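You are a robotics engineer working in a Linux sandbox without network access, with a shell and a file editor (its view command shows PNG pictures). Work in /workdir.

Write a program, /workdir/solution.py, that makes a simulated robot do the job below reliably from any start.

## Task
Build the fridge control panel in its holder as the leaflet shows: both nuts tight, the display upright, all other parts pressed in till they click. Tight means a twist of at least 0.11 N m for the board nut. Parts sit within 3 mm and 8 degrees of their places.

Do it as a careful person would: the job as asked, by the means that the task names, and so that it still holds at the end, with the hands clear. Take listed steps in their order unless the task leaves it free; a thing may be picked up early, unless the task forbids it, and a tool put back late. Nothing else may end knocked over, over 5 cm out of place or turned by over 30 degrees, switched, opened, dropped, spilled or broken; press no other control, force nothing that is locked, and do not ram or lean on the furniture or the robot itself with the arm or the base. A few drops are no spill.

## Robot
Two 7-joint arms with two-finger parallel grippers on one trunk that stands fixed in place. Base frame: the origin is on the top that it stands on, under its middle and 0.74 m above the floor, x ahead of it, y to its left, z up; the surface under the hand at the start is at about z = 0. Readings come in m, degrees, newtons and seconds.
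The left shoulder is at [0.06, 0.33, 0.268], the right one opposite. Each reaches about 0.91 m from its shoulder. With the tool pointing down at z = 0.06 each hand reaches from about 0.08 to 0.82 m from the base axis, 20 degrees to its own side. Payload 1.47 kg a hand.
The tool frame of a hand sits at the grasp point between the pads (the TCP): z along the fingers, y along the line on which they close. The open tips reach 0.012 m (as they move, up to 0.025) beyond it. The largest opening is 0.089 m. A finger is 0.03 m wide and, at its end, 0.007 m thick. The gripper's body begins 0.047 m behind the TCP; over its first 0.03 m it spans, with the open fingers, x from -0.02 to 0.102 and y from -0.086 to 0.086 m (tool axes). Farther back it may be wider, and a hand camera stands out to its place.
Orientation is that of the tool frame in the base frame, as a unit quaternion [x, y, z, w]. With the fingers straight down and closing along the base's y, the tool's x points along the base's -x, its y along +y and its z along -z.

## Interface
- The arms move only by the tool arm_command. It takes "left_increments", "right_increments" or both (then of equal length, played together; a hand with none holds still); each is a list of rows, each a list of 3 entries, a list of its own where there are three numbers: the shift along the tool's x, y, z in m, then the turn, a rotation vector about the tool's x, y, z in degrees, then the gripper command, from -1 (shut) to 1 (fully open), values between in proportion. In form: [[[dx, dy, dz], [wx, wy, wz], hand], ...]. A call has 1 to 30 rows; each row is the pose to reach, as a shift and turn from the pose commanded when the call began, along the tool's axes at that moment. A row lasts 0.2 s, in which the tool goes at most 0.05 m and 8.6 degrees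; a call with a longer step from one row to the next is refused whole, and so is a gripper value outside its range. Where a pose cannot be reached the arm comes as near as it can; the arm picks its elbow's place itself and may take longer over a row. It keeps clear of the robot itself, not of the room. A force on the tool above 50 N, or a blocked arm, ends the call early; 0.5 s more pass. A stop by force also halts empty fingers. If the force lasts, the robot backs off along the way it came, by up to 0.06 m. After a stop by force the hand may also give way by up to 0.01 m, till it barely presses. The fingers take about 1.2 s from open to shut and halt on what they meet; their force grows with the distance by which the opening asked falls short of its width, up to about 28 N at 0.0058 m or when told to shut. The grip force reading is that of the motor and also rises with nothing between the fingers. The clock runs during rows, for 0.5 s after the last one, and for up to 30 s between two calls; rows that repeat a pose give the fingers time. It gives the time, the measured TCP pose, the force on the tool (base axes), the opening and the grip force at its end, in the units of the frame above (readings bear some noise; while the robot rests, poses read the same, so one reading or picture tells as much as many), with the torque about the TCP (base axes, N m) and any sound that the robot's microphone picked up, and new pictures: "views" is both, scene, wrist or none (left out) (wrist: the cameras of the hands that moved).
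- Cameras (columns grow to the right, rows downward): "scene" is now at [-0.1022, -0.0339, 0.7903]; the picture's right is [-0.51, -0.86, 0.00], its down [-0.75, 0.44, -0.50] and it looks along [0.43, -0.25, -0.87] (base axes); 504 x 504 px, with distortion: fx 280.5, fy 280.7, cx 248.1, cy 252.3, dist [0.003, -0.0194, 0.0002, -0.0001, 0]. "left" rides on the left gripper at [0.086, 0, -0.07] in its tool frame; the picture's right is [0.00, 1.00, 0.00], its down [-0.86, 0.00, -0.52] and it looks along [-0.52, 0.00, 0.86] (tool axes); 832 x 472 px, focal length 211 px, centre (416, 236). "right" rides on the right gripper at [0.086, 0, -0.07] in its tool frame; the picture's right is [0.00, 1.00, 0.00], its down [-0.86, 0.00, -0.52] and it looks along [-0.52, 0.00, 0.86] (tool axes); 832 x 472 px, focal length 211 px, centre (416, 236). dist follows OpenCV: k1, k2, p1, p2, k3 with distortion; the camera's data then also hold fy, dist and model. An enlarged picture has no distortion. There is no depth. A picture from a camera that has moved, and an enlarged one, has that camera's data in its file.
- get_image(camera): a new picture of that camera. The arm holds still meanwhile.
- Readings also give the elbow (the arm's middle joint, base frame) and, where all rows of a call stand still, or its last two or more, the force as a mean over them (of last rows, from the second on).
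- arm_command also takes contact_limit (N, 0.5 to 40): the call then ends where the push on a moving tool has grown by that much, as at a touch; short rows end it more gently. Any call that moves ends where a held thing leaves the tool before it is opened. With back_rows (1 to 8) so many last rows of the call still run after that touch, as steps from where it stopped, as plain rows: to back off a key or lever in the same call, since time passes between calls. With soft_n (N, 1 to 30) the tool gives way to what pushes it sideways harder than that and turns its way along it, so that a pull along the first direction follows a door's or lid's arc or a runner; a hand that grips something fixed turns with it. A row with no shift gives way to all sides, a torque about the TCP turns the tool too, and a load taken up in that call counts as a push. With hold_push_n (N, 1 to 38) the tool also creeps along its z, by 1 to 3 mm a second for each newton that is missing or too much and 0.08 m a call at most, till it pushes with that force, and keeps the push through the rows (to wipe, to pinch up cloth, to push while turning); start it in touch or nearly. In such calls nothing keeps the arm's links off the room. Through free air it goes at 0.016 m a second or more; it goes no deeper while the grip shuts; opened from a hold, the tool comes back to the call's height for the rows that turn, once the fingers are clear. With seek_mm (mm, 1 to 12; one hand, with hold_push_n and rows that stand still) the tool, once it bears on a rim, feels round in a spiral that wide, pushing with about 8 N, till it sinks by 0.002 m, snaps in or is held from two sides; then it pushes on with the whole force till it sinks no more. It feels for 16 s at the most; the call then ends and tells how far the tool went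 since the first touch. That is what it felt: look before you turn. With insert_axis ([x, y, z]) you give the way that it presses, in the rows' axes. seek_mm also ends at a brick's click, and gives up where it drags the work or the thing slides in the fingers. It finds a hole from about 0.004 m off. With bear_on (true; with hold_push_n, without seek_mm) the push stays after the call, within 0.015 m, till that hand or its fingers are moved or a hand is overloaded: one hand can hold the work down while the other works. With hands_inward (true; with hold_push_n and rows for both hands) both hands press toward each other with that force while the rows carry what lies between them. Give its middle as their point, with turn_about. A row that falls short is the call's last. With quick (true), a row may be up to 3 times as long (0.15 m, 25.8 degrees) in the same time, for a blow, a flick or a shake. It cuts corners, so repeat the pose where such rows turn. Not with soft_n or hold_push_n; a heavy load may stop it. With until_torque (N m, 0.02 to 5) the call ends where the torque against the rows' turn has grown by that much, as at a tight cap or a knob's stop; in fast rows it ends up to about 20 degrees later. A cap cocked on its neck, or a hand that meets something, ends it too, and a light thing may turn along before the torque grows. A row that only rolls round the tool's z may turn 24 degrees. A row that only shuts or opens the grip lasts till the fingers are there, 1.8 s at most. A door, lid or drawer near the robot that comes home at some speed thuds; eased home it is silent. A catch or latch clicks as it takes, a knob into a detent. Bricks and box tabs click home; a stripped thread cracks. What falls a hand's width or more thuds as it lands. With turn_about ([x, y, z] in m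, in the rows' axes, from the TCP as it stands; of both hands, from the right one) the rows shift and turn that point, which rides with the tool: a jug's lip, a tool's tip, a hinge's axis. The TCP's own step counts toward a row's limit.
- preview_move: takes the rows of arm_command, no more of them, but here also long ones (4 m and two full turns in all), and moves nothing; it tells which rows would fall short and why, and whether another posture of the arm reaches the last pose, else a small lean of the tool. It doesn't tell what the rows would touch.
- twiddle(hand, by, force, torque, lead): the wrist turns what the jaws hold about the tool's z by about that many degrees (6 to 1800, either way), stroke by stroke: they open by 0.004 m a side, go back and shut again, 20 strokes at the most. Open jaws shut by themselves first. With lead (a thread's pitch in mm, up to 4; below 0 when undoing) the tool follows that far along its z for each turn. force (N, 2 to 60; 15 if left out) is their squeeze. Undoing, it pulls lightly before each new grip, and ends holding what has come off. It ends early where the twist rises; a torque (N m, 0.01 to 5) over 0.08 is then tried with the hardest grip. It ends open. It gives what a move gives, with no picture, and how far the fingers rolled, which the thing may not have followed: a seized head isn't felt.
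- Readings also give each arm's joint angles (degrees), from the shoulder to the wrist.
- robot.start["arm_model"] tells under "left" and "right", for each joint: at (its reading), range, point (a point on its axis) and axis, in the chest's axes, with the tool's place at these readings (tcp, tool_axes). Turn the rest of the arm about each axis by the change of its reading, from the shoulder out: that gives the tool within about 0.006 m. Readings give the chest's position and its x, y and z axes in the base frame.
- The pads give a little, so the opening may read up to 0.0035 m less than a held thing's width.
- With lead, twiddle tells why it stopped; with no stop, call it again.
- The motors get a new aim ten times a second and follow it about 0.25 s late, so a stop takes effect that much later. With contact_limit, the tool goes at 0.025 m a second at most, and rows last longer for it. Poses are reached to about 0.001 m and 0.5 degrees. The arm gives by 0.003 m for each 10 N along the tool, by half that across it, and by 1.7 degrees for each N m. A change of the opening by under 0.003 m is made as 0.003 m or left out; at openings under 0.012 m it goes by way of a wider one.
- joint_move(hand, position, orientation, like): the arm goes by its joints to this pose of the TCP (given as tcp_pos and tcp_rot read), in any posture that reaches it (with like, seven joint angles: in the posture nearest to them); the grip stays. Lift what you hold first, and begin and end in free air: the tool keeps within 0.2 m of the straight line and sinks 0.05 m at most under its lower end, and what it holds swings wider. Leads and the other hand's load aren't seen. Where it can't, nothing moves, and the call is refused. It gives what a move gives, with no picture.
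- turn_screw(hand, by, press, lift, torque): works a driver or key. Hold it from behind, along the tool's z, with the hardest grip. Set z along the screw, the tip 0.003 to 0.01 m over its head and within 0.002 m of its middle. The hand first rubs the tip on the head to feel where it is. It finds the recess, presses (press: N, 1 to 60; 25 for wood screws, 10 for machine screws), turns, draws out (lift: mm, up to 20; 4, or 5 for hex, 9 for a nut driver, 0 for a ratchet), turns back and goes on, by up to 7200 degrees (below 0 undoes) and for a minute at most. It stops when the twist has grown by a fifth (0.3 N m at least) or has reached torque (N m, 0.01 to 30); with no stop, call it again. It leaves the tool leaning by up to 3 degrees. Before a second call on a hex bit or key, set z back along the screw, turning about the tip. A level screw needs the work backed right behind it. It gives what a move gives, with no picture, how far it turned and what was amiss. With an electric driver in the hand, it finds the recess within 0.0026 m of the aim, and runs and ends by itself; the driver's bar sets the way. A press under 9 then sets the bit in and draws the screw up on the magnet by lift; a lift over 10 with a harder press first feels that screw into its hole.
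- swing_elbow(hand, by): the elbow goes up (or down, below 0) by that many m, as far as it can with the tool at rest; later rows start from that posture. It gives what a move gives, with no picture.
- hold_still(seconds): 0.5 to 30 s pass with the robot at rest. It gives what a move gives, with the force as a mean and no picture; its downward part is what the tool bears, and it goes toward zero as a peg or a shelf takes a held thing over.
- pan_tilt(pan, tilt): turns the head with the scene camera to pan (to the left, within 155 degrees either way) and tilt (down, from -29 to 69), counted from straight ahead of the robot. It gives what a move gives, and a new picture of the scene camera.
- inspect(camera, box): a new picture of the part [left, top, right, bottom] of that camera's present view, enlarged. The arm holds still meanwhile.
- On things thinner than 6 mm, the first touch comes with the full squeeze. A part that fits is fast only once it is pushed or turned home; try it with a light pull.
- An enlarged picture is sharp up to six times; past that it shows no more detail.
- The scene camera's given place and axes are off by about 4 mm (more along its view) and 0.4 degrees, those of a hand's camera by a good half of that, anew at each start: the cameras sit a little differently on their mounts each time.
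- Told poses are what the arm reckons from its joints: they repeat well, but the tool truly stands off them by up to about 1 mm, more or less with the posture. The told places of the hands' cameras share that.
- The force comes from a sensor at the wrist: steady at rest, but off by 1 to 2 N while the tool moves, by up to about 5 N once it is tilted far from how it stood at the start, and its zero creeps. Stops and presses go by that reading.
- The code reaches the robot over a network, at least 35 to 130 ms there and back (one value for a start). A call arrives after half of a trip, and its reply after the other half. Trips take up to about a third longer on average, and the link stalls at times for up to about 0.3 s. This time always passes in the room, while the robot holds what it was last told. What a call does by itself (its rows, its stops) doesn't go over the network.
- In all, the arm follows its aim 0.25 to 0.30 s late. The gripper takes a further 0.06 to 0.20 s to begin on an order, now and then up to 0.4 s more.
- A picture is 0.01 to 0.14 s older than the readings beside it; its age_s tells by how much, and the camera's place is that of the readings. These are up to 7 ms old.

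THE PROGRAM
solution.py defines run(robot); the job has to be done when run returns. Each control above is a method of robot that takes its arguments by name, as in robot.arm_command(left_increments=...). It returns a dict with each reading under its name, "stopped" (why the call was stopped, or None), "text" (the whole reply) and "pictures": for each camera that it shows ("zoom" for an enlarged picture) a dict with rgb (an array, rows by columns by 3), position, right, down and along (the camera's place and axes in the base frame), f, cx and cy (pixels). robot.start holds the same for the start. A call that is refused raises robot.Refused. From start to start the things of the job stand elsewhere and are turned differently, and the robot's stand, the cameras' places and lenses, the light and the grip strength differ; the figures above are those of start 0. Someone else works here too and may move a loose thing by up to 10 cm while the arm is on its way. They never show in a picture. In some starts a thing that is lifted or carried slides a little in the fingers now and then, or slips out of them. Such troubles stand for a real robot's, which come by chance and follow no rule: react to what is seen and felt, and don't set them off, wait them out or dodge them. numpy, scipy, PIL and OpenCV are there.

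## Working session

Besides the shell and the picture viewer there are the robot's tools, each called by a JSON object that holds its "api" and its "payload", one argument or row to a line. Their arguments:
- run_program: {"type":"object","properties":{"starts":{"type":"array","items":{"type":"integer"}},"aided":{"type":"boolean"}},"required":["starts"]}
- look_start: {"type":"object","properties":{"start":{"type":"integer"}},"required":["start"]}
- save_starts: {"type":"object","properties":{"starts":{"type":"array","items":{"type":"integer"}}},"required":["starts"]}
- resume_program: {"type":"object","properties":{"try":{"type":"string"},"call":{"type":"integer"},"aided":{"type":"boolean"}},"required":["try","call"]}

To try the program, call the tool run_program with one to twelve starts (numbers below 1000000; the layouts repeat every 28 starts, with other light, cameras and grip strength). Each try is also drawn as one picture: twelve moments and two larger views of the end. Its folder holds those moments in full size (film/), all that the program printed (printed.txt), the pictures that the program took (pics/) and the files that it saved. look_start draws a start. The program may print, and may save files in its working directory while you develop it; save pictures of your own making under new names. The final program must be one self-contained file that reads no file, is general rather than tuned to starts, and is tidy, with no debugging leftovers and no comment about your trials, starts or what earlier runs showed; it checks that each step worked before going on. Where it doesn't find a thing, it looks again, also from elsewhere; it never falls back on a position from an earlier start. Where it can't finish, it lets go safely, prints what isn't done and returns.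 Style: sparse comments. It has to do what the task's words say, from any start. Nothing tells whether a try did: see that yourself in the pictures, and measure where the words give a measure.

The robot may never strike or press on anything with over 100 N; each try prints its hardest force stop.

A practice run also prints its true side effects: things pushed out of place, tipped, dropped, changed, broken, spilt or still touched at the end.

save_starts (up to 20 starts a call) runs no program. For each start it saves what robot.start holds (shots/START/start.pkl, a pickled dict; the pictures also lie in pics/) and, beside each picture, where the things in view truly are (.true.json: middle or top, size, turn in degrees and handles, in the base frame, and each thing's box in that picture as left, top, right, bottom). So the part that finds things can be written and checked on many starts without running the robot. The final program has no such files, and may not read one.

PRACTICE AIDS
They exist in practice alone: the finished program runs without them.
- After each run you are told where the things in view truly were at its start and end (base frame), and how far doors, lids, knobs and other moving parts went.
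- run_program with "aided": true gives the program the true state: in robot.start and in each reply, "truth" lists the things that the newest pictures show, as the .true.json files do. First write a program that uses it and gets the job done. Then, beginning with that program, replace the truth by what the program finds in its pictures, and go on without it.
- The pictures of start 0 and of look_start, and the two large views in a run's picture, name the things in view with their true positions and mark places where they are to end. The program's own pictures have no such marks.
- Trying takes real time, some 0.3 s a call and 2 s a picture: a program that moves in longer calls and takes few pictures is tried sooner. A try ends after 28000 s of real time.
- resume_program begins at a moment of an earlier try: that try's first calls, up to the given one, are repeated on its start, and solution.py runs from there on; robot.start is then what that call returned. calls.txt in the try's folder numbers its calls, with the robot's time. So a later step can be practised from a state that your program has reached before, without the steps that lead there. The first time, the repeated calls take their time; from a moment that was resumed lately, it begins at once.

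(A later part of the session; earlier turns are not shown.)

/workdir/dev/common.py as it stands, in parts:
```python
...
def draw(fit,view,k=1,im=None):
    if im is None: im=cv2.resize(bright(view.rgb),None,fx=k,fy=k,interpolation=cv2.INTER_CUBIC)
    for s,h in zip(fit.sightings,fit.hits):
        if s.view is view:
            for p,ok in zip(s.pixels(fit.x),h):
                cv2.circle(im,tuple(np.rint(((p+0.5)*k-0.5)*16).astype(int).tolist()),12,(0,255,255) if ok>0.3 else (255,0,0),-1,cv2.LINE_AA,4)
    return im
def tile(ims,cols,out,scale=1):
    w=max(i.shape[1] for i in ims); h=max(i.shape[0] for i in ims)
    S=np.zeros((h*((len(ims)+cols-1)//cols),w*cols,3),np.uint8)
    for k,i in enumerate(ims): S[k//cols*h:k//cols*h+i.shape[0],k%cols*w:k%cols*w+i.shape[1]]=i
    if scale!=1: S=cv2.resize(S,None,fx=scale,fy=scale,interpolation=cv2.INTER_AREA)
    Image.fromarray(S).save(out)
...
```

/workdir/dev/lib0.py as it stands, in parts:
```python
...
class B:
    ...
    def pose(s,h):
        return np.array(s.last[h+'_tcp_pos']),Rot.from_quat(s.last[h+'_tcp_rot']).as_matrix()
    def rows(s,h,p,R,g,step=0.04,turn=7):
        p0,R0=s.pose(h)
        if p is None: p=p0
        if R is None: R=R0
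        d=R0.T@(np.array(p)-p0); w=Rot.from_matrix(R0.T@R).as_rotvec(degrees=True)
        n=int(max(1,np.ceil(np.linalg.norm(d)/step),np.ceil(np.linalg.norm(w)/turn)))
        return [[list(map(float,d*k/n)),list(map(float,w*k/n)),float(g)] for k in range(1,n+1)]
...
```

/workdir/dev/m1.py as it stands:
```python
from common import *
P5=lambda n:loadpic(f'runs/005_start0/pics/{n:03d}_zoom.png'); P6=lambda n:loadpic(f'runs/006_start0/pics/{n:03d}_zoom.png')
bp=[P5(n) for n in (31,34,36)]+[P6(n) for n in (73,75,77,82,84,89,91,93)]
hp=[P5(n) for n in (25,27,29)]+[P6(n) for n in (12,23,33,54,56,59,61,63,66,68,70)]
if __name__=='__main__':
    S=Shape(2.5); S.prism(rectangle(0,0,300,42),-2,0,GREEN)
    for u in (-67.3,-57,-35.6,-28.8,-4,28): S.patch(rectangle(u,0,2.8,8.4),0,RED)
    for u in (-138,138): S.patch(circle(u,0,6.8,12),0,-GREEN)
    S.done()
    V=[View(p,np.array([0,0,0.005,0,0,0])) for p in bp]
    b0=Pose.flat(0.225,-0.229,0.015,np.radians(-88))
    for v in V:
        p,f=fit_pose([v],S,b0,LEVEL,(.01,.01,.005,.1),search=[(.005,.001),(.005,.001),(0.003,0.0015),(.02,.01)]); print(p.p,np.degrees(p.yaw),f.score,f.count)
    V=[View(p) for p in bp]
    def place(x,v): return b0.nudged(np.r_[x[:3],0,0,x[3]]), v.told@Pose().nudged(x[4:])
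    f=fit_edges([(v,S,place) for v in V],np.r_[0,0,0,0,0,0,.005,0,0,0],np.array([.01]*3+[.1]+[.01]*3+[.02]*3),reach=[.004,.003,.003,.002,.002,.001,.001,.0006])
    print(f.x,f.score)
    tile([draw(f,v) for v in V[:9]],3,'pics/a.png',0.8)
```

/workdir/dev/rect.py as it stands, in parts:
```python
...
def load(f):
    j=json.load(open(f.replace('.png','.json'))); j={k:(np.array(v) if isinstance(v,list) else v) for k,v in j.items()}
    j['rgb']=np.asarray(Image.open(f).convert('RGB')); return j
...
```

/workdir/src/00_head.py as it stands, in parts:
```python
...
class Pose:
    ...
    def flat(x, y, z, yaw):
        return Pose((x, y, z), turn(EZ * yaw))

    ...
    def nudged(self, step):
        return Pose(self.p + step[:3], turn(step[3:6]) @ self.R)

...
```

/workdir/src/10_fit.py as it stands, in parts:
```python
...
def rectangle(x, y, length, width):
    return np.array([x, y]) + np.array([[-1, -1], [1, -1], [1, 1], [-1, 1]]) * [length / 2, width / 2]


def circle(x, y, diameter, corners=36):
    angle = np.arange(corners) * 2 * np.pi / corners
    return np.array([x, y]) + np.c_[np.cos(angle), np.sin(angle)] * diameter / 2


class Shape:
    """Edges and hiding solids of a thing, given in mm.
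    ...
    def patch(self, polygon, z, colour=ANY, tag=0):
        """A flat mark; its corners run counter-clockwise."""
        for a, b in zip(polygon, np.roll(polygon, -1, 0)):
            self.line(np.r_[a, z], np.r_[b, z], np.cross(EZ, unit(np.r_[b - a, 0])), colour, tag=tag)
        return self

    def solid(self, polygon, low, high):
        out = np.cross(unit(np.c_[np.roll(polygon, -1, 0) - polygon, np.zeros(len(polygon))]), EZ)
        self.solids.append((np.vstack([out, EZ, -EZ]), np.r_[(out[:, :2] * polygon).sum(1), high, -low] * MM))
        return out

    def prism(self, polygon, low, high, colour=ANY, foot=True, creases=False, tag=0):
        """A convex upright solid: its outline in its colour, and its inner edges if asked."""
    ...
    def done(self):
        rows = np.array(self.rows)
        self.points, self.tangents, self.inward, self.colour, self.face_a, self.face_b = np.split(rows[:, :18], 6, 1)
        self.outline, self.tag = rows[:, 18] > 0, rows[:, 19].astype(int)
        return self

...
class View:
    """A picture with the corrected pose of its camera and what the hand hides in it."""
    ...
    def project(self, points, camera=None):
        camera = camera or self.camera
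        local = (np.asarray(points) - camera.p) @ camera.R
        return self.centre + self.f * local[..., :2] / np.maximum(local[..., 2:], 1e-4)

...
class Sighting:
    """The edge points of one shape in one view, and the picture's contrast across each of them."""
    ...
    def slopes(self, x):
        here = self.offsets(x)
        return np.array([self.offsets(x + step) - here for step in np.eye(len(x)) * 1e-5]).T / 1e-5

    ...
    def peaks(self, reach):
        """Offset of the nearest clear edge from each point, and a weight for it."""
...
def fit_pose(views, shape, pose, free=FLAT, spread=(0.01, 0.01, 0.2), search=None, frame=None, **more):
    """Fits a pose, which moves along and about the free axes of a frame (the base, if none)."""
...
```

View /workdir/pics/a.png

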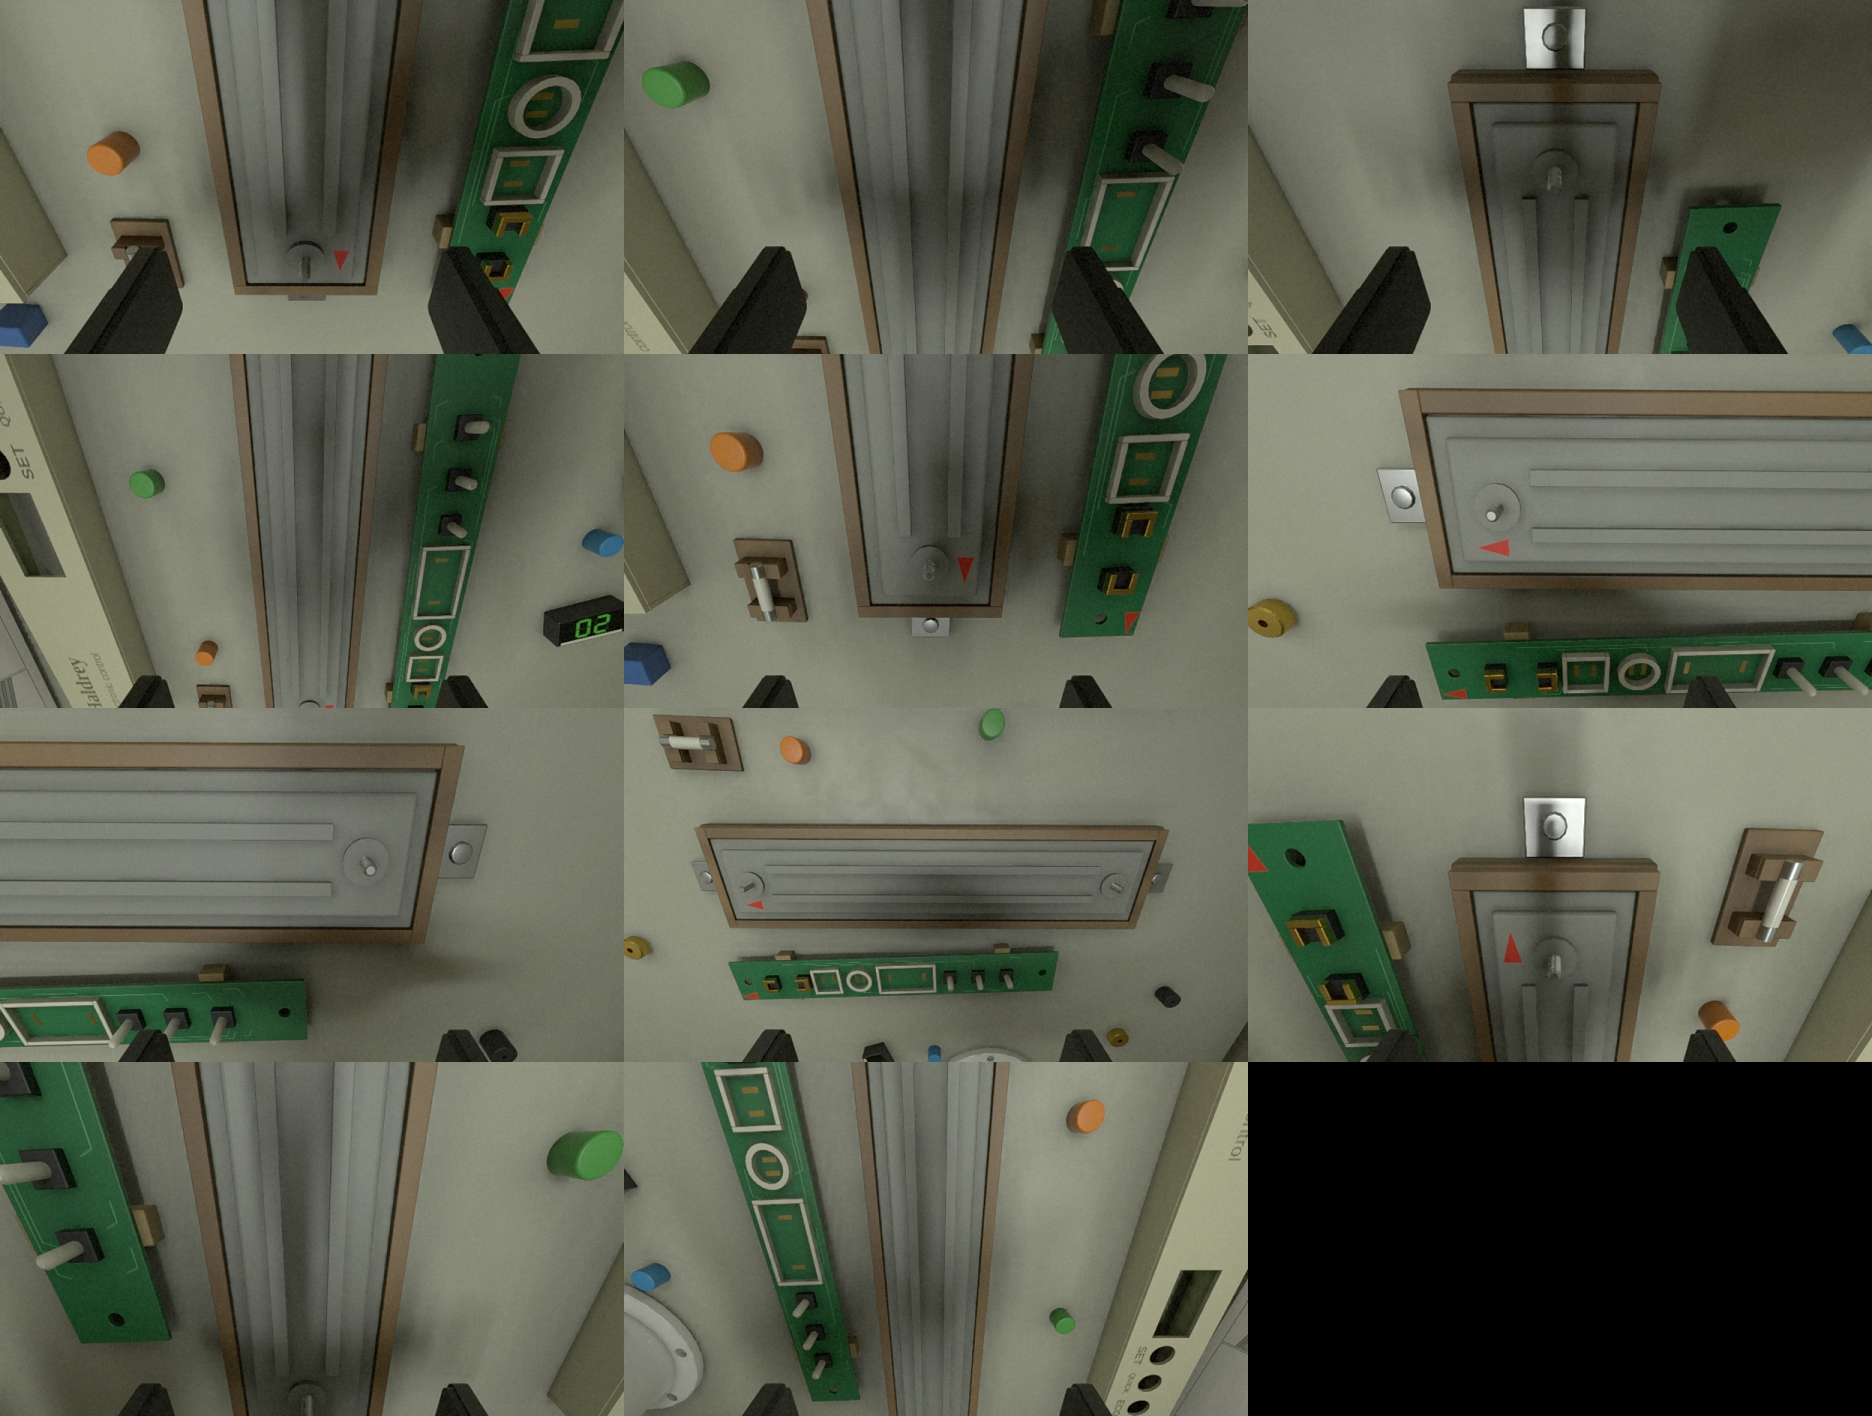

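```bash
cd /workdir; cat >> dev/dims.py <<'E'
def bundle(build,dims,pictures,pose,mount,rounds=(.003,.002,.0015,.001,.0007,.0005),fixed=(),pose_spread=(.001,.001,1e-5,1e-5,1e-5,.005),mount_spread=(.003,.003,.006,.005,.005,.005),view_spread=(.0004,.0004,.0004,.001,.001,.001),dim_spread=2.0,screens=None):
    dims=dict(dims); names=[n for n in dims if n not in fixed]; nd=len(names); nv=len(pictures)
    views=[View(p) for p in pictures]
    if screens:
        for v,s in zip(views,screens): v.screens=s
    x=np.r_[[dims[n] for n in names],np.zeros(6),mount,np.zeros(6*nv)]; x0=x.copy()
    sp=np.r_[[dim_spread]*nd,pose_spread,mount_spread,np.tile(view_spread,nv)]
    def place(y,v): return pose.nudged(y[:6]),v.told.nudged(y[12:18])@Pose().nudged(y[6:12])
    for far in rounds:
        dims.update(zip(names,x)); S=build(**dims); D=[]
        for n in names:
            for e in (1e-4,-1e-4):
                S2=build(**{**dims,n:dims[n]+e})
                if S2.points.shape==S.points.shape: break
            D.append((S2.points-S.points)/e)
        D=np.array(D); rows=[];F=[];W=[];N=[]
        for k,v in enumerate(views):
            idx=np.r_[nd:nd+12,nd+12+6*k:nd+18+6*k]; y=x[idx]
            s=Sighting(v,S,place,y,far)
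            if not len(s.index): continue
            f,w=s.peaks(far); J=np.zeros((len(f),len(x))); J[:,idx]=s.slopes(y); p,c=place(y,v)
            for i in range(nd): J[:,i]=((v.project(p(s.points+D[i][s.index]*0.01),c)-s.origin)*s.normal).sum(1)/0.01
            rows.append(J);F.append(f);W.append(w);N.append(np.maximum(.3*far/s.pixel,.5))
        J=np.vstack(rows);F=np.concatenate(F);W=np.concatenate(W);N=np.concatenate(N); st=np.zeros(len(x))
        for _ in range(8):
            m=F-J@st; w=0.3*W/(N**2+m**2)*N**2/(N**2+.25*m**2); H=J.T@(w[:,None]*J)+np.diag(1/sp**2)
            st=np.linalg.solve(H,J.T@(w*F)+(x0-x)/sp**2)
        x=x+st
    dims.update(zip(names,x)); sd=np.sqrt(np.diag(np.linalg.inv(H)))
    print(' '.join(f'{n}={dims[n]:.2f}({sd[i]:.2f})' for i,n in enumerate(names)))
    print('pose',x[nd:nd+6]*1e3,'mount',x[nd+6:nd+12]*1e3,'sd',sd[nd+6:nd+12]*1e3)
    print('views',(x[nd+12:].reshape(-1,6)*1e3).std(0))
    S=build(**dims); fits=[]
    for k,v in enumerate(views):
        p,v.camera=place(x[np.r_[nd:nd+12,nd+12+6*k:nd+18+6*k]],v)
        fits.append(fit_pose([v],S,p,FLAT,(1e-6,)*3,reach=(.0005,))[1])
    print('scores',[round(f.score,2) for f in fits])
    return dims,views,fits,x[nd+6:nd+12]
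E
cat > dev/m3.py <<'E'
from dims import *
from m1 import hp
def holder(L,W,l,w,h,pz,ql,qw,qz,rl,rv,rw,rz,su,bd,bz,sd,sz,t0,t1,tv,tw,tl,tb,tz,sd2):
    S=Shape(2.5)
    S.patch(rectangle(0,0,L,W),h,ANY); S.patch(rectangle(0,0,l,w),h,ANY)
    for s in (-1,1):
        S.solid(rectangle(s*(L+l)/4,0,(L-l)/2,W),0,h); S.solid(rectangle(0,s*(W+w)/4,L,(W-w)/2),0,h)
    S.patch(rectangle(0,0,326,62),pz,BRIGHT)
    S.prism(rectangle(0,0,ql,qw),pz,qz,creases=True)
    for s in (-1,1):
        S.prism(rectangle(0,s*rv,rl,rw),qz,rz,creases=True)
        S.prism(circle(s*su,0,bd,24),qz,bz,creases=True)
        S.prism(circle(s*su,0,sd,12),bz,sz,BRIGHT,foot=False)
        S.patch(rectangle(s*(tl+L/2)/2,0,tl-L/2,tb),tz)
    S.patch(np.array([[t0,tv],[t1,tv-tw],[t1,tv+tw]]),qz,RED)
    return S.done()
d=dict(L=340,W=76,l=328,w=64,h=18,pz=16,ql=310,qw=48,qz=19,rl=246,rv=10,rw=6,rz=22,su=138,bd=18,bz=22,sd=5,sz=39,t0=-148,t1=-134,tv=-16,tw=4,tl=189,tb=22,tz=2,sd2=1)
h0=Pose.flat(.315,-.265,0,-np.pi/2)
if __name__=='__main__':
  mount=np.array([-0.0001,0,0.005,0,0,0])
  if len(sys.argv)>1:
    S=holder(**d); V=[View(p,mount) for p in hp]
    fits=[fit_pose([v],S,h0,FLAT,(1e-6,)*3,reach=(.0005,))[1] for v in V]
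  else:
    d,V,fits,m=bundle(holder,d,hp,h0,mount,fixed=('sd2',),rounds=(.002,.002,.0015,.001,.001,.0007,.0005,.0005))
  tile([draw(fits[i],V[i],2)[:700,:1100] if i!=5 else draw(fits[i],V[i],2)[:700,300:1400] for i in (0,5,8,11)],2,'pics/a.png',0.85)
E
python dev/m3.py x
```

```text
(no output)
```

View /workdir/pics/a.png

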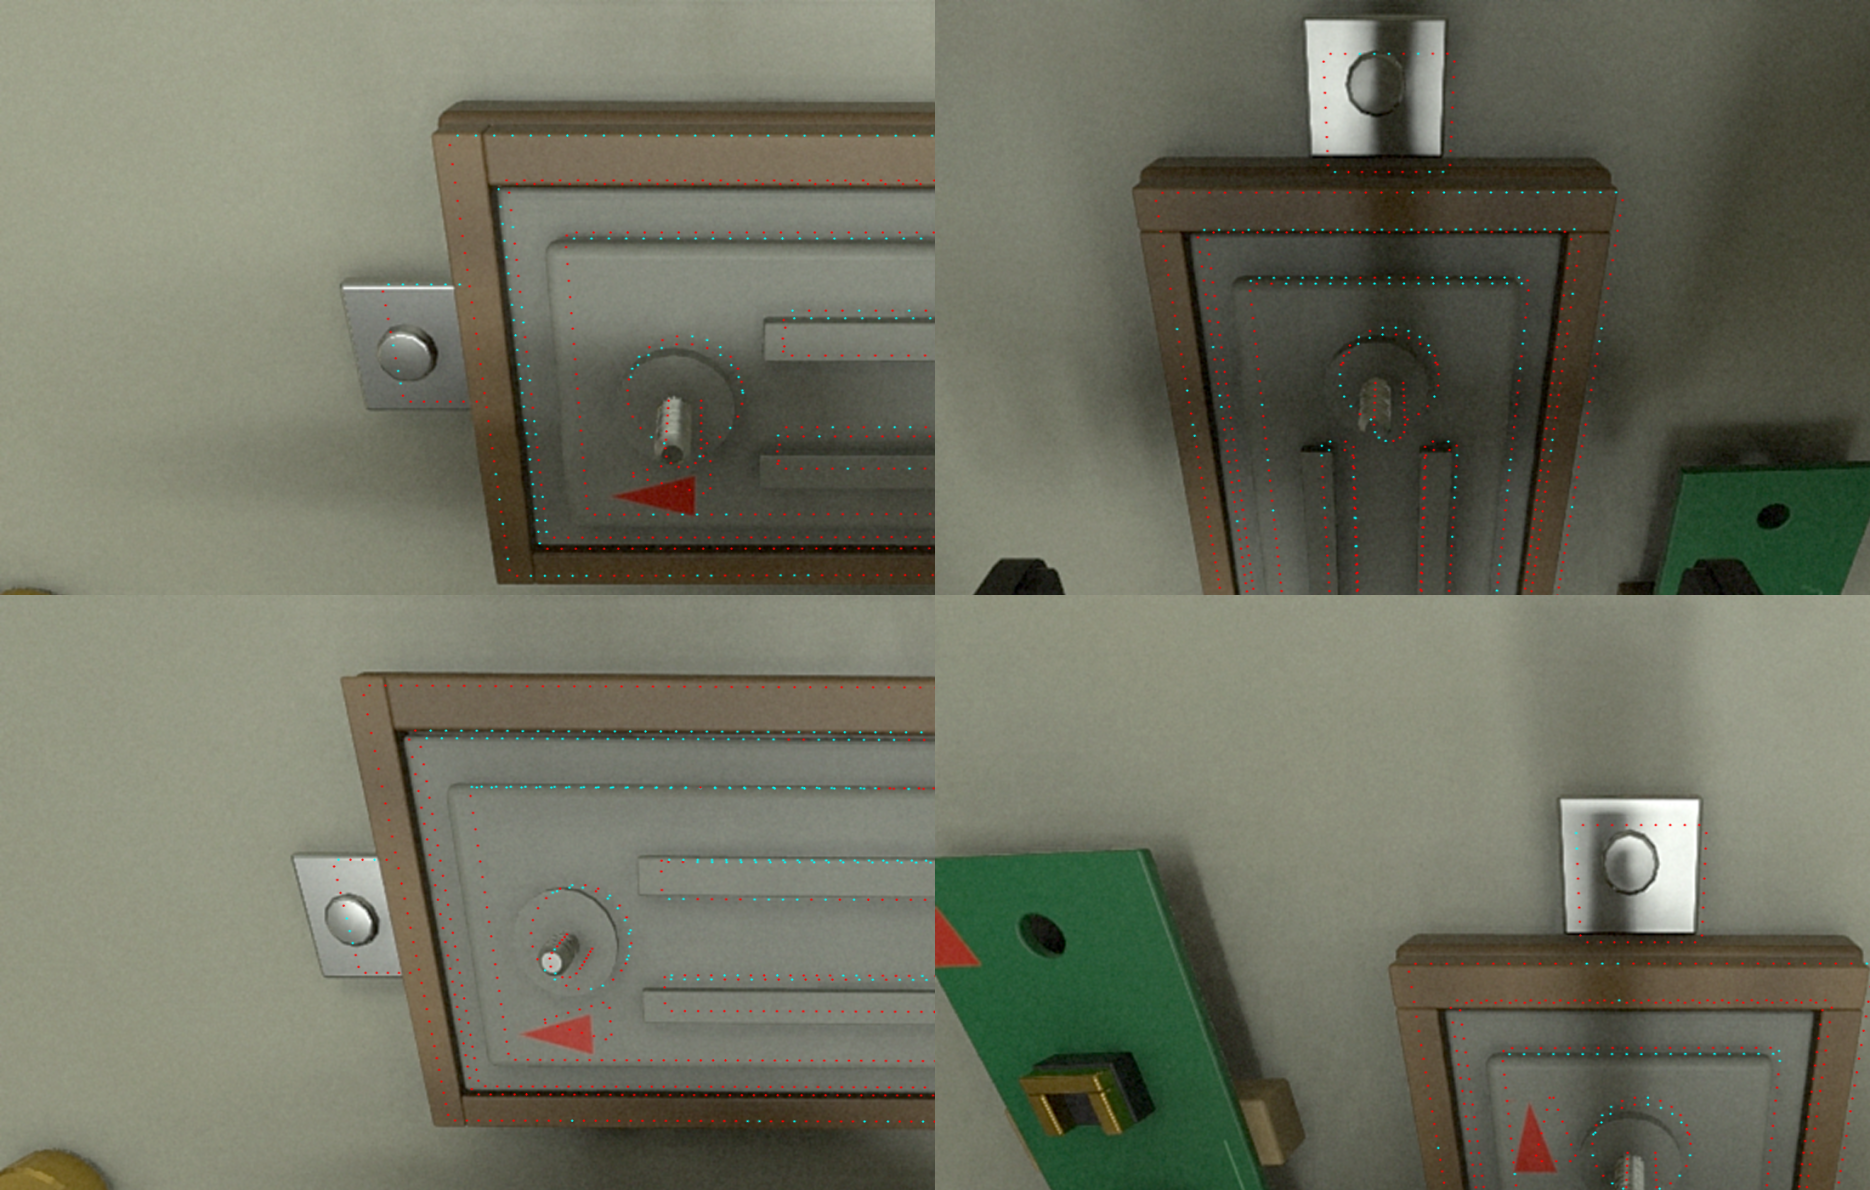

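```bash
cd /workdir; cat > dev/m3.py <<'E'
from dims import *
from m1 import hp
def frame_only(L,W,l,w,h,t0,t1,tv,tw,qz,**k):
    S=Shape(2.5)
    S.patch(rectangle(0,0,L,W),h,RED); S.patch(rectangle(0,0,l,w),h,-RED)
    S.patch(np.array([[t0,tv],[t1,tv-tw],[t1,tv+tw]]),qz,RED)
    return S.done()
def holder(L,W,l,w,h,pz,ql,qw,qz,rl,rv,rw,rz,su,bd,bz,sd,sz,t0,t1,tv,tw,tl,tb,tz,pl,pw):
    S=Shape(2.5)
    S.patch(rectangle(0,0,L,W),h,ANY); S.patch(rectangle(0,0,l,w),h,-BRIGHT)
    for s in (-1,1):
        S.solid(rectangle(s*(L+l)/4,0,(L-l)/2,W),0,h); S.solid(rectangle(0,s*(W+w)/4,L,(W-w)/2),0,h)
    S.patch(rectangle(0,0,pl,pw),pz,BRIGHT)
    S.prism(rectangle(0,0,ql,qw),pz,qz,creases=True)
    for s in (-1,1):
        S.prism(rectangle(0,s*rv,rl,rw),qz,rz,creases=True)
        S.prism(circle(s*su,0,bd,24),qz,bz,creases=True)
        S.prism(circle(s*su,0,sd,12),bz,sz,ANY,foot=False)
        S.patch(rectangle(s*(tl+L/2)/2,0,tl-L/2,tb),tz)
    S.patch(np.array([[t0,tv],[t1,tv-tw],[t1,tv+tw]]),qz,RED)
    return S.done()
d=dict(L=342,W=78,l=328,w=64,h=18,pz=16,ql=311,qw=48,qz=19,rl=248,rv=10.5,rw=6,rz=21,su=138,bd=18,bz=21,sd=5,sz=39,t0=-148,t1=-134,tv=-16,tw=4,tl=195,tb=24,tz=2,pl=326,pw=62)
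h0=Pose.flat(.315,-.265,0,-np.pi/2)
if __name__=='__main__':
  mount=np.array([0.001,0,0.005,0,0,0])
  k='L W l w h t0 t1 tv tw qz'.split()
  d1,V,fits,m=bundle(frame_only,{n:d[n] for n in k},hp,h0,mount,rounds=(.003,.003,.002,.002,.0015,.001,.001,.0007))
  d.update(d1)
  d,V,fits,m=bundle(holder,d,hp,h0,m,rounds=(.0015,.0015,.001,.001,.0007,.0005,.0005),fixed=('pl','pw'))
  tile([draw(fits[i],V[i],2)[:700,:1100] if i!=5 else draw(fits[i],V[i],2)[:700,300:1400] for i in (0,5,8,11)],2,'pics/a.png',0.85)
E
python dev/m3.py
```

```text
L=340.89(0.38) W=76.81(0.12) l=326.88(0.37) w=62.61(0.10) h=16.78(1.35) t0=-149.18(0.45) t1=-135.06(0.19) tv=-17.04(0.08) tw=3.90(0.11) qz=20.91(1.35)
pose [ 0.1128 -0.4967  0.     -0.0002  0.     -1.0623] mount [ 2.2888 -1.8346  8.6889  0.3089 -0.0832 -2.194 ] sd [0.1892 0.7201 1.1869 0.7905 0.8976 1.0234]
views [0.2193 0.2203 0.2611 0.4403 0.227  0.3068]
scores [0.81, 0.87, 0.81, 0.87, 0.88, 0.87, 0.88, 0.87, 0.8, 0.77, 0.81, 0.87, 0.89, 0.9]
L=341.98(0.07) W=77.80(0.03) l=328.36(0.07) w=64.28(0.03) h=17.11(0.75) pz=15.91(0.75) ql=310.34(0.09) qw=46.70(0.03) qz=20.80(0.75) rl=249.32(0.13) rv=11.15(0.01) rw=5.55(0.01) rz=23.50(0.75) su=138.11(0.04) bd=18.33(0.06) bz=21.03(0.75) sd=5.15(0.06) sz=36.03(0.77) t0=-149.60(0.38) t1=-135.11(0.11) tv=-17.40(0.05) tw=4.02(0.10) tl=194.00(0.07) tb=22.61(0.08) tz=1.84(0.76)
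pose [ 0.2141 -0.5049 -0.     -0.0002  0.0001 -0.8514] mount [ 2.4061 -1.1823  6.4406  3.003  -0.5846 -2.3756] sd [0.1547 0.4144 0.6512 0.5514 0.693  0.97  ]
views [0.2406 0.2164 0.3891 0.6426 0.5702 0.4127]
scores [0.88, 0.89, 0.86, 0.88, 0.91, 0.89, 0.9, 0.89, 0.85, 0.84, 0.86, 0.85, 0.88, 0.91]
```

View /workdir/pics/a.png

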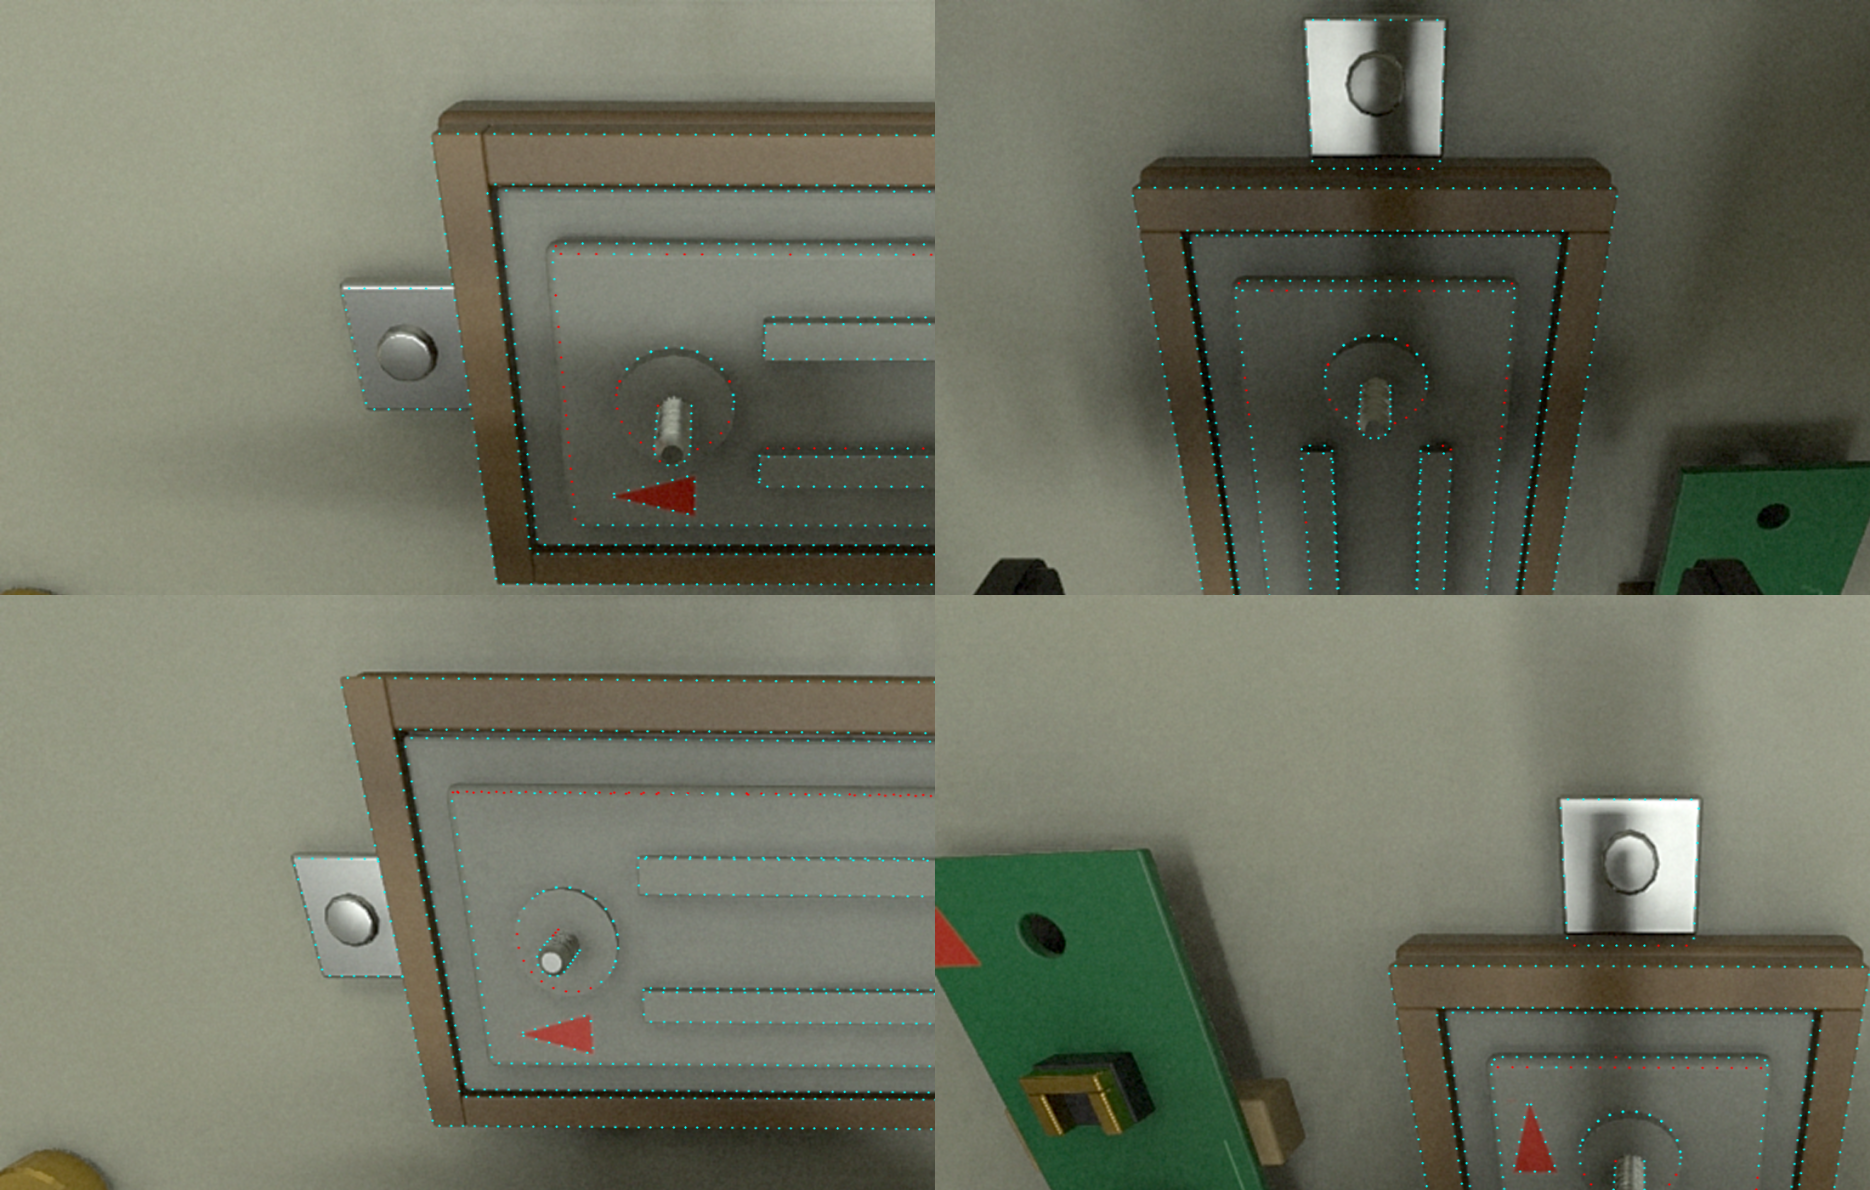

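```bash
cd /workdir
cat dev/e3.py; cat runs/007_start1/printed.txt | cut -c1-220 | head -70
```

```text
def run(robot):
    b=B(robot); h='right'
    b.move('left',[0.35,0.25,0.3],down(0))
    b.move(h,[0.40,-0.29,0.25],down(0))
    cmd=[None,None]
    def mv(p,R,g=1,hold=0,step=0.04):
        d=cmd[1].T@(np.array(p)-cmd[0]); w=Rot.from_matrix(cmd[1].T@R).as_rotvec(degrees=True)
        n=int(max(1,np.ceil(np.linalg.norm(d)/step),np.ceil(np.linalg.norm(w)/7)))
        rows=[[list(map(float,d*k/n)),list(map(float,w*k/n)),float(g)] for k in range(1,n+1)]
        b.note(robot.arm_command(right_increments=rows+[rows[-1]]*hold)); cmd[:]=np.array(p,float),R
    def jm(p,R):
        go(b,h,p,R); cmd[:]=np.array(p,float),R
    jm([0.315,-0.2,0.08],down(90))
    for ax in range(3):
        for k in range(14):
            mv(cmd[0]+np.eye(3)[ax]*0.00025,cmd[1],hold=1)
    for ax in (2,0):
        for k in range(14):
            mv(cmd[0],Rot.from_rotvec(np.eye(3)[ax]*0.1,degrees=True).as_matrix()@cmd[1],hold=1)
    for k in range(10):
        jm(np.array([0.315+0.00025*k,-0.2,0.08]),down(90+0.1*k))
```

```bash
cd /workdir; python - <<'E'
import pickle,numpy as np
from scipy.spatial.transform import Rotation as R
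log=pickle.load(open('runs/007_start1/log.pkl','rb'))
for n,kw,r in log[3:]:
    if 'right_tcp_pos' in r:
        M=R.from_quat(r['right_tcp_rot'])*R.from_matrix(R.from_euler('z',90,degrees=True).as_matrix()@np.diag([-1,1,-1])).inv()
        print(n[:5],r['time'],(np.array(r['right_tcp_pos'])*1e3).round(1),M.as_rotvec(degrees=True).round(1),r['right_joint angles'])
print(log[5][2]['text'])
E
```

```text
joint 8.1 [ 314.6 -200.5   79.1] [-0.1  0.2 -0.2] [27.7, -19.9, -0.8, 164.7, -0.5, 35.5, 117.5]
arm_c 10.0 [ 315.7 -199.9   79.6] [-0.1  0.2 -0.2] [27.6, -19.8, -0.8, 164.4, -0.4, 35.6, 117.5]
arm_c 11.0 [ 315.5 -200.    79.5] [-0.1  0.2 -0.2] [27.6, -19.8, -0.8, 164.4, -0.4, 35.6, 117.5]
arm_c 12.0 [ 315.5 -200.    79.5] [-0.1  0.2 -0.2] [27.6, -19.8, -0.8, 164.4, -0.4, 35.6, 117.5]
arm_c 13.0 [ 315.5 -200.    79.5] [-0.1  0.2 -0.2] [27.6, -19.8, -0.8, 164.4, -0.4, 35.6, 117.5]
arm_c 14.1 [ 315.5 -200.    79.5] [-0.1  0.2 -0.2] [27.6, -19.8, -0.8, 164.4, -0.4, 35.6, 117.5]
arm_c 15.1 [ 315.5 -200.    79.5] [-0.1  0.2 -0.2] [27.6, -19.8, -0.8, 164.4, -0.4, 35.6, 117.5]
arm_c 16.1 [ 316.8 -200.2   79.9] [-0.1  0.2 -0.2] [27.5, -19.6, -0.8, 164.3, -0.5, 35.5, 117.4]
arm_c 17.1 [ 316.7 -200.2   79.9] [-0.1  0.2 -0.2] [27.5, -19.6, -0.8, 164.3, -0.5, 35.5, 117.4]
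arm_c 18.1 [ 316.7 -200.2   79.9] [-0.1  0.2 -0.2] [27.5, -19.6, -0.8, 164.3, -0.5, 35.5, 117.4]
arm_c 19.1 [ 316.7 -200.2   79.9] [-0.1  0.2 -0.2] [27.5, -19.6, -0.8, 164.3, -0.5, 35.5, 117.4]
arm_c 20.1 [ 316.7 -200.2   79.9] [-0.1  0.2 -0.2] [27.5, -19.6, -0.8, 164.3, -0.5, 35.5, 117.4]
arm_c 21.2 [ 317.7 -200.4   79.9] [-0.1  0.2 -0.2] [27.5, -19.4, -0.9, 164.1, -0.5, 35.5, 117.3]
arm_c 22.2 [ 317.6 -200.4   79.9] [-0.1  0.2 -0.2] [27.5, -19.4, -0.9, 164.1, -0.5, 35.5, 117.3]
arm_c 23.2 [ 317.6 -200.4   79.9] [-0.1  0.2 -0.2] [27.5, -19.4, -0.9, 164.1, -0.5, 35.5, 117.3]
arm_c 24.2 [ 318.  -199.4   79.9] [-0.1  0.2 -0.2] [27.5, -19.2, -0.8, 164.0, -0.4, 35.4, 117.4]
arm_c 25.2 [ 318.  -199.4   79.8] [-0.1  0.2 -0.2] [27.5, -19.3, -0.8, 164.0, -0.4, 35.4, 117.4]
arm_c 26.2 [ 318.  -199.4   79.8] [-0.1  0.2 -0.2] [27.5, -19.3, -0.8, 164.0, -0.4, 35.4, 117.4]
arm_c 27.3 [ 318.2 -198.4   79.8] [-0.1  0.2 -0.2] [27.6, -19.1, -0.7, 163.9, -0.4, 35.4, 117.5]
arm_c 28.3 [ 318.1 -198.4   79.8] [-0.1  0.2 -0.2] [27.6, -19.1, -0.7, 163.9, -0.4, 35.4, 117.5]
arm_c 29.3 [ 318.2 -198.4   79.8] [-0.1  0.2 -0.2] [27.6, -19.1, -0.7, 163.9, -0.4, 35.4, 117.5]
arm_c 30.3 [ 318.2 -198.4   79.8] [-0.1  0.2 -0.2] [27.6, -19.1, -0.7, 163.9, -0.4, 35.4, 117.5]
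arm_c 31.4 [ 317.5 -197.2   79.9] [-0.1  0.2 -0.2] [27.7, -19.1, -0.5, 163.9, -0.3, 35.4, 117.7]
arm_c 32.4 [ 317.5 -197.2   79.9] [-0.1  0.2 -0.2] [27.7, -19.1, -0.5, 163.9, -0.3, 35.4, 117.7]
arm_c 33.4 [ 317.6 -197.2   79.9] [-0.1  0.2 -0.2] [27.7, -19.1, -0.5, 163.9, -0.3, 35.4, 117.7]
arm_c 34.4 [ 317.6 -196.3   79.8] [-0.1  0.2 -0.2] [27.8, -18.9, -0.4, 163.8, -0.2, 35.4, 117.8]
arm_c 35.4 [ 317.6 -196.3   79.8] [-0.1  0.2 -0.2] [27.8, -18.9, -0.4, 163.8, -0.2, 35.4, 117.8]
arm_c 36.5 [ 317.6 -196.3   79.8] [-0.1  0.2 -0.2] [27.8, -18.9, -0.4, 163.8, -0.2, 35.4, 117.8]
arm_c 37.5 [ 317.6 -196.3   79.8] [-0.1  0.2 -0.2] [27.8, -18.9, -0.4, 163.8, -0.2, 35.4, 117.8]
arm_c 38.5 [ 317.6 -196.3   79.8] [-0.1  0.2 -0.2] [27.8, -18.9, -0.4, 163.8, -0.2, 35.4, 117.8]
arm_c 39.5 [ 317.9 -195.4   80.8] [-0.1  0.2 -0.2] [27.9, -19.0, -0.3, 163.6, -0.2, 35.6, 117.9]
arm_c 40.5 [ 317.9 -195.5   80.7] [-0.1  0.2 -0.2] [27.9, -19.0, -0.4, 163.6, -0.2, 35.6, 117.9]
arm_c 41.5 [ 317.9 -195.5   80.7] [-0.1  0.2 -0.2] [27.9, -19.0, -0.4, 163.6, -0.2, 35.6, 117.9]
arm_c 42.5 [ 318.  -195.4   81.9] [-0.1  0.2 -0.2] [27.9, -19.2, -0.3, 163.5, -0.2, 35.8, 117.9]
arm_c 43.6 [ 318.  -195.5   81.8] [-0.1  0.2 -0.2] [27.9, -19.2, -0.3, 163.5, -0.2, 35.8, 117.9]
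arm_c 44.6 [ 318.  -195.5   81.8] [-0.1  0.2 -0.2] [27.9, -19.2, -0.3, 163.5, -0.2, 35.8, 117.9]
arm_c 45.6 [ 318.1 -195.4   82.6] [-0.1  0.2 -0.2] [27.8, -19.4, -0.3, 163.5, -0.2, 36.1, 117.9]
arm_c 46.6 [ 318.1 -195.4   82.6] [-0.1  0.2 -0.2] [27.8, -19.4, -0.3, 163.5, -0.2, 36.1, 117.9]
arm_c 47.6 [ 318.1 -195.4   82.6] [-0.1  0.2 -0.2] [27.8, -19.4, -0.3, 163.5, -0.2, 36.1, 117.9]
arm_c 48.7 [ 317.8 -195.3   83.7] [-0.1  0.2 -0.2] [27.8, -19.6, -0.3, 163.5, -0.2, 36.3, 117.9]
arm_c 49.7 [ 317.7 -195.4   83.5] [-0.1  0.2 -0.2] [27.8, -19.6, -0.3, 163.5, -0.2, 36.3, 117.9]
arm_c 50.7 [ 317.7 -195.4   83.5] [-0.1  0.2 -0.2] [27.8, -19.6, -0.3, 163.5, -0.2, 36.3, 117.9]
arm_c 51.7 [ 317.7 -195.5   84.5] [-0.1  0.2 -0.2] [27.8, -19.8, -0.3, 163.4, -0.2, 36.5, 117.9]
arm_c 52.7 [ 317.7 -195.5   84.5] [-0.1  0.2 -0.2] [27.8, -19.8, -0.3, 163.4, -0.2, 36.5, 117.9]
arm_c 53.7 [ 317.7 -195.5   84.4] [-0.1  0.2  0.3] [27.9, -19.7, -0.4, 163.4, -0.2, 36.5, 117.4]
arm_c 54.8 [ 317.7 -195.5   84.4] [-0.1  0.2  0.3] [27.9, -19.8, -0.4, 163.4, -0.2, 36.5, 117.4]
arm_c 55.8 [ 317.7 -195.5   84.4] [-0.1  0.2  0.3] [27.9, -19.8, -0.4, 163.4, -0.2, 36.5, 117.4]
arm_c 56.8 [ 317.7 -195.5   84.4] [-0.1  0.2  0.3] [27.9, -19.8, -0.4, 163.4, -0.2, 36.5, 117.4]
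arm_c 57.8 [ 317.7 -195.5   84.4] [-0.1  0.2  0.3] [27.9, -19.8, -0.4, 163.4, -0.2, 36.5, 117.4]
arm_c 58.8 [ 317.7 -195.5   84.4] [-0.1  0.2  0.8] [28.0, -19.7, -0.5, 163.4, -0.3, 36.5, 117.0]
arm_c 59.9 [ 317.7 -195.5   84.4] [-0.1  0.2  0.8] [28.0, -19.7, -0.5, 163.4, -0.3, 36.5, 117.0]
arm_c 60.9 [ 317.7 -195.5   84.4] [-0.1  0.2  0.8] [28.0, -19.7, -0.5, 163.4, -0.3, 36.5, 117.0]
arm_c 61.9 [ 317.7 -195.5   84.4] [-0.1  0.2  0.8] [28.0, -19.7, -0.5, 163.4, -0.3, 36.5, 117.0]
arm_c 62.9 [ 317.7 -195.5   84.4] [-0.1  0.2  0.8] [28.0, -19.7, -0.5, 163.4, -0.3, 36.5, 117.0]
arm_c 63.9 [ 317.6 -195.5   84.3] [-0.2  0.2  1.3] [28.0, -19.7, -0.5, 163.4, -0.3, 36.5, 116.5]
arm_c 64.9 [ 317.6 -195.5   84.3] [-0.2  0.2  1.3] [28.0, -19.7, -0.5, 163.4, -0.3, 36.5, 116.5]
arm_c 66.0 [ 317.6 -195.5   84.3] [-0.2  0.2  1.3] [28.0, -19.7, -0.5, 163.4, -0.3, 36.5, 116.5]
arm_c 67.0 [ 317.7 -195.5   84.3] [-0.2  0.2  1.3] [28.0, -19.7, -0.5, 163.4, -0.3, 36.5, 116.5]
arm_c 68.0 [ 317.7 -195.6   84.4] [ 0.3 -0.   1.3] [28.1, -20.0, -0.9, 163.8, 0.1, 36.1, 115.9]
arm_c 69.0 [ 317.6 -195.6   84.3] [0.4 0.1 1.3] [28.1, -20.0, -0.9, 163.8, 0.1, 36.1, 115.9]
arm_c 70.0 [ 317.6 -195.6   84.3] [0.4 0.1 1.3] [28.1, -20.0, -0.9, 163.8, 0.1, 36.1, 115.9]
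arm_c 71.0 [ 317.6 -195.6   84.3] [0.4 0.1 1.3] [28.1, -20.0, -0.9, 163.8, 0.1, 36.1, 115.9]
arm_c 72.1 [ 317.6 -195.6   84.3] [0.4 0.1 1.3] [28.1, -20.0, -0.9, 163.8, 0.1, 36.1, 115.9]
arm_c 73.1 [ 317.7 -195.7   84.3] [ 0.9 -0.1  1.3] [28.3, -20.2, -1.2, 164.1, 0.6, 35.7, 115.4]
arm_c 74.1 [ 317.6 -195.7   84.3] [ 0.9 -0.1  1.3] [28.2, -20.2, -1.2, 164.1, 0.5, 35.7, 115.4]
arm_c 75.1 [ 317.6 -195.8   84.3] [ 0.9 -0.1  1.3] [28.2, -20.2, -1.2, 164.1, 0.5, 35.7, 115.4]
arm_c 76.1 [ 317.6 -195.8   84.3] [ 0.9 -0.1  1.3] [28.2, -20.2, -1.2, 164.1, 0.5, 35.7, 115.4]
arm_c 77.2 [ 317.6 -195.7   84.3] [ 0.9 -0.1  1.3] [28.2, -20.2, -1.2, 164.1, 0.5, 35.7, 115.4]
arm_c 78.2 [ 317.6 -195.8   84.3] [ 0.9 -0.1  1.3] [28.2, -20.2, -1.2, 164.1, 0.5, 35.7, 115.4]
arm_c 79.2 [ 317.6 -195.9   84.3] [ 1.3 -0.2  1.3] [28.4, -20.5, -1.6, 164.4, 1.0, 35.3, 114.8]
arm_c 80.2 [ 317.6 -195.9   84.3] [ 1.3 -0.2  1.3] [28.4, -20.5, -1.6, 164.4, 1.0, 35.3, 114.8]
joint 81.1 [ 315.2 -199.8   79.8] [0.2 0.2 0.1] [27.5, -19.9, -0.7, 164.6, -0.1, 35.3, 116.9]
joint 82.0 [ 315.5 -199.7   80.1] [0.2 0.2 0.1] [27.5, -20.0, -0.7, 164.6, 0.0, 35.3, 116.8]
joint 82.8 [ 315.4 -199.7   80. ] [0.2 0.2 0.1] [27.5, -19.9, -0.7, 164.6, 0.0, 35.3, 116.8]
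joint 83.7 [ 315.4 -199.7   80. ] [0.2 0.2 0.1] [27.5, -19.9, -0.7, 164.6, 0.0, 35.3, 116.8]
joint 84.5 [ 316.5 -200.    79.8] [0.2 0.1 0.6] [27.6, -19.8, -0.9, 164.5, -0.1, 35.2, 116.2]
joint 85.4 [ 316.4 -200.    79.8] [0.2 0.1 0.6] [27.6, -19.8, -0.9, 164.5, -0.1, 35.2, 116.3]
joint 86.3 [ 316.4 -200.    79.8] [0.2 0.1 0.6] [27.6, -19.8, -0.9, 164.5, -0.1, 35.2, 116.3]
joint 87.2 [ 316.4 -200.    79.8] [0.2 0.1 0.6] [27.6, -19.8, -0.9, 164.5, -0.1, 35.2, 116.3]
joint 88.0 [ 316.4 -200.    79.8] [0.2 0.1 0.6] [27.6, -19.8, -0.9, 164.5, -0.1, 35.2, 116.3]
joint 88.9 [ 317.6 -200.2   79.9] [0.2 0.1 1. ] [27.5, -19.6, -1.0, 164.3, -0.2, 35.2, 115.7]
time: 11.0
left_tcp_pos: [0.3505, 0.2496, 0.2998]
left_tcp_rot: [0.0, 1.0, 0.0, 0.0]
left_contact_force: [0.3, 0.0, -0.1]
left_moment: [-0.01, 0.05, 0.01]
left_opening: 0.089
left_gripper_force: 0.1
left_joint angles: [31.8, -36.1, -12.3, 136.3, -7.3, 79.2, -156.8]
left_elbow: [-0.046, 0.409, 0.5352]
right_tcp_pos: [0.3155, -0.2, 0.0795]
right_tcp_rot: [-0.706, 0.708, 0.001, -0.002]
right_contact_force: [0.0, -0.3, 0.0]
right_moment: [0.04, 0.0, 0.0]
right_opening: 0.089
right_gripper_force: 0.0
right_joint angles: [27.6, -19.8, -0.8, 164.4, -0.4, 35.6, 117.5]
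right_elbow: [0.0159, -0.3539, 0.5622]
right joints allow a turn about the tool's z of: [100.0, -340.0]
chest position: [0.0001, 0.0001, 0.268]
chest axes: [[1.0, 0.0, 0.0], [0.0, 1.0, 0.0], [0.0, 0.0, 1.0]]
head pan, tilt: [-14.9, 63.8]
```

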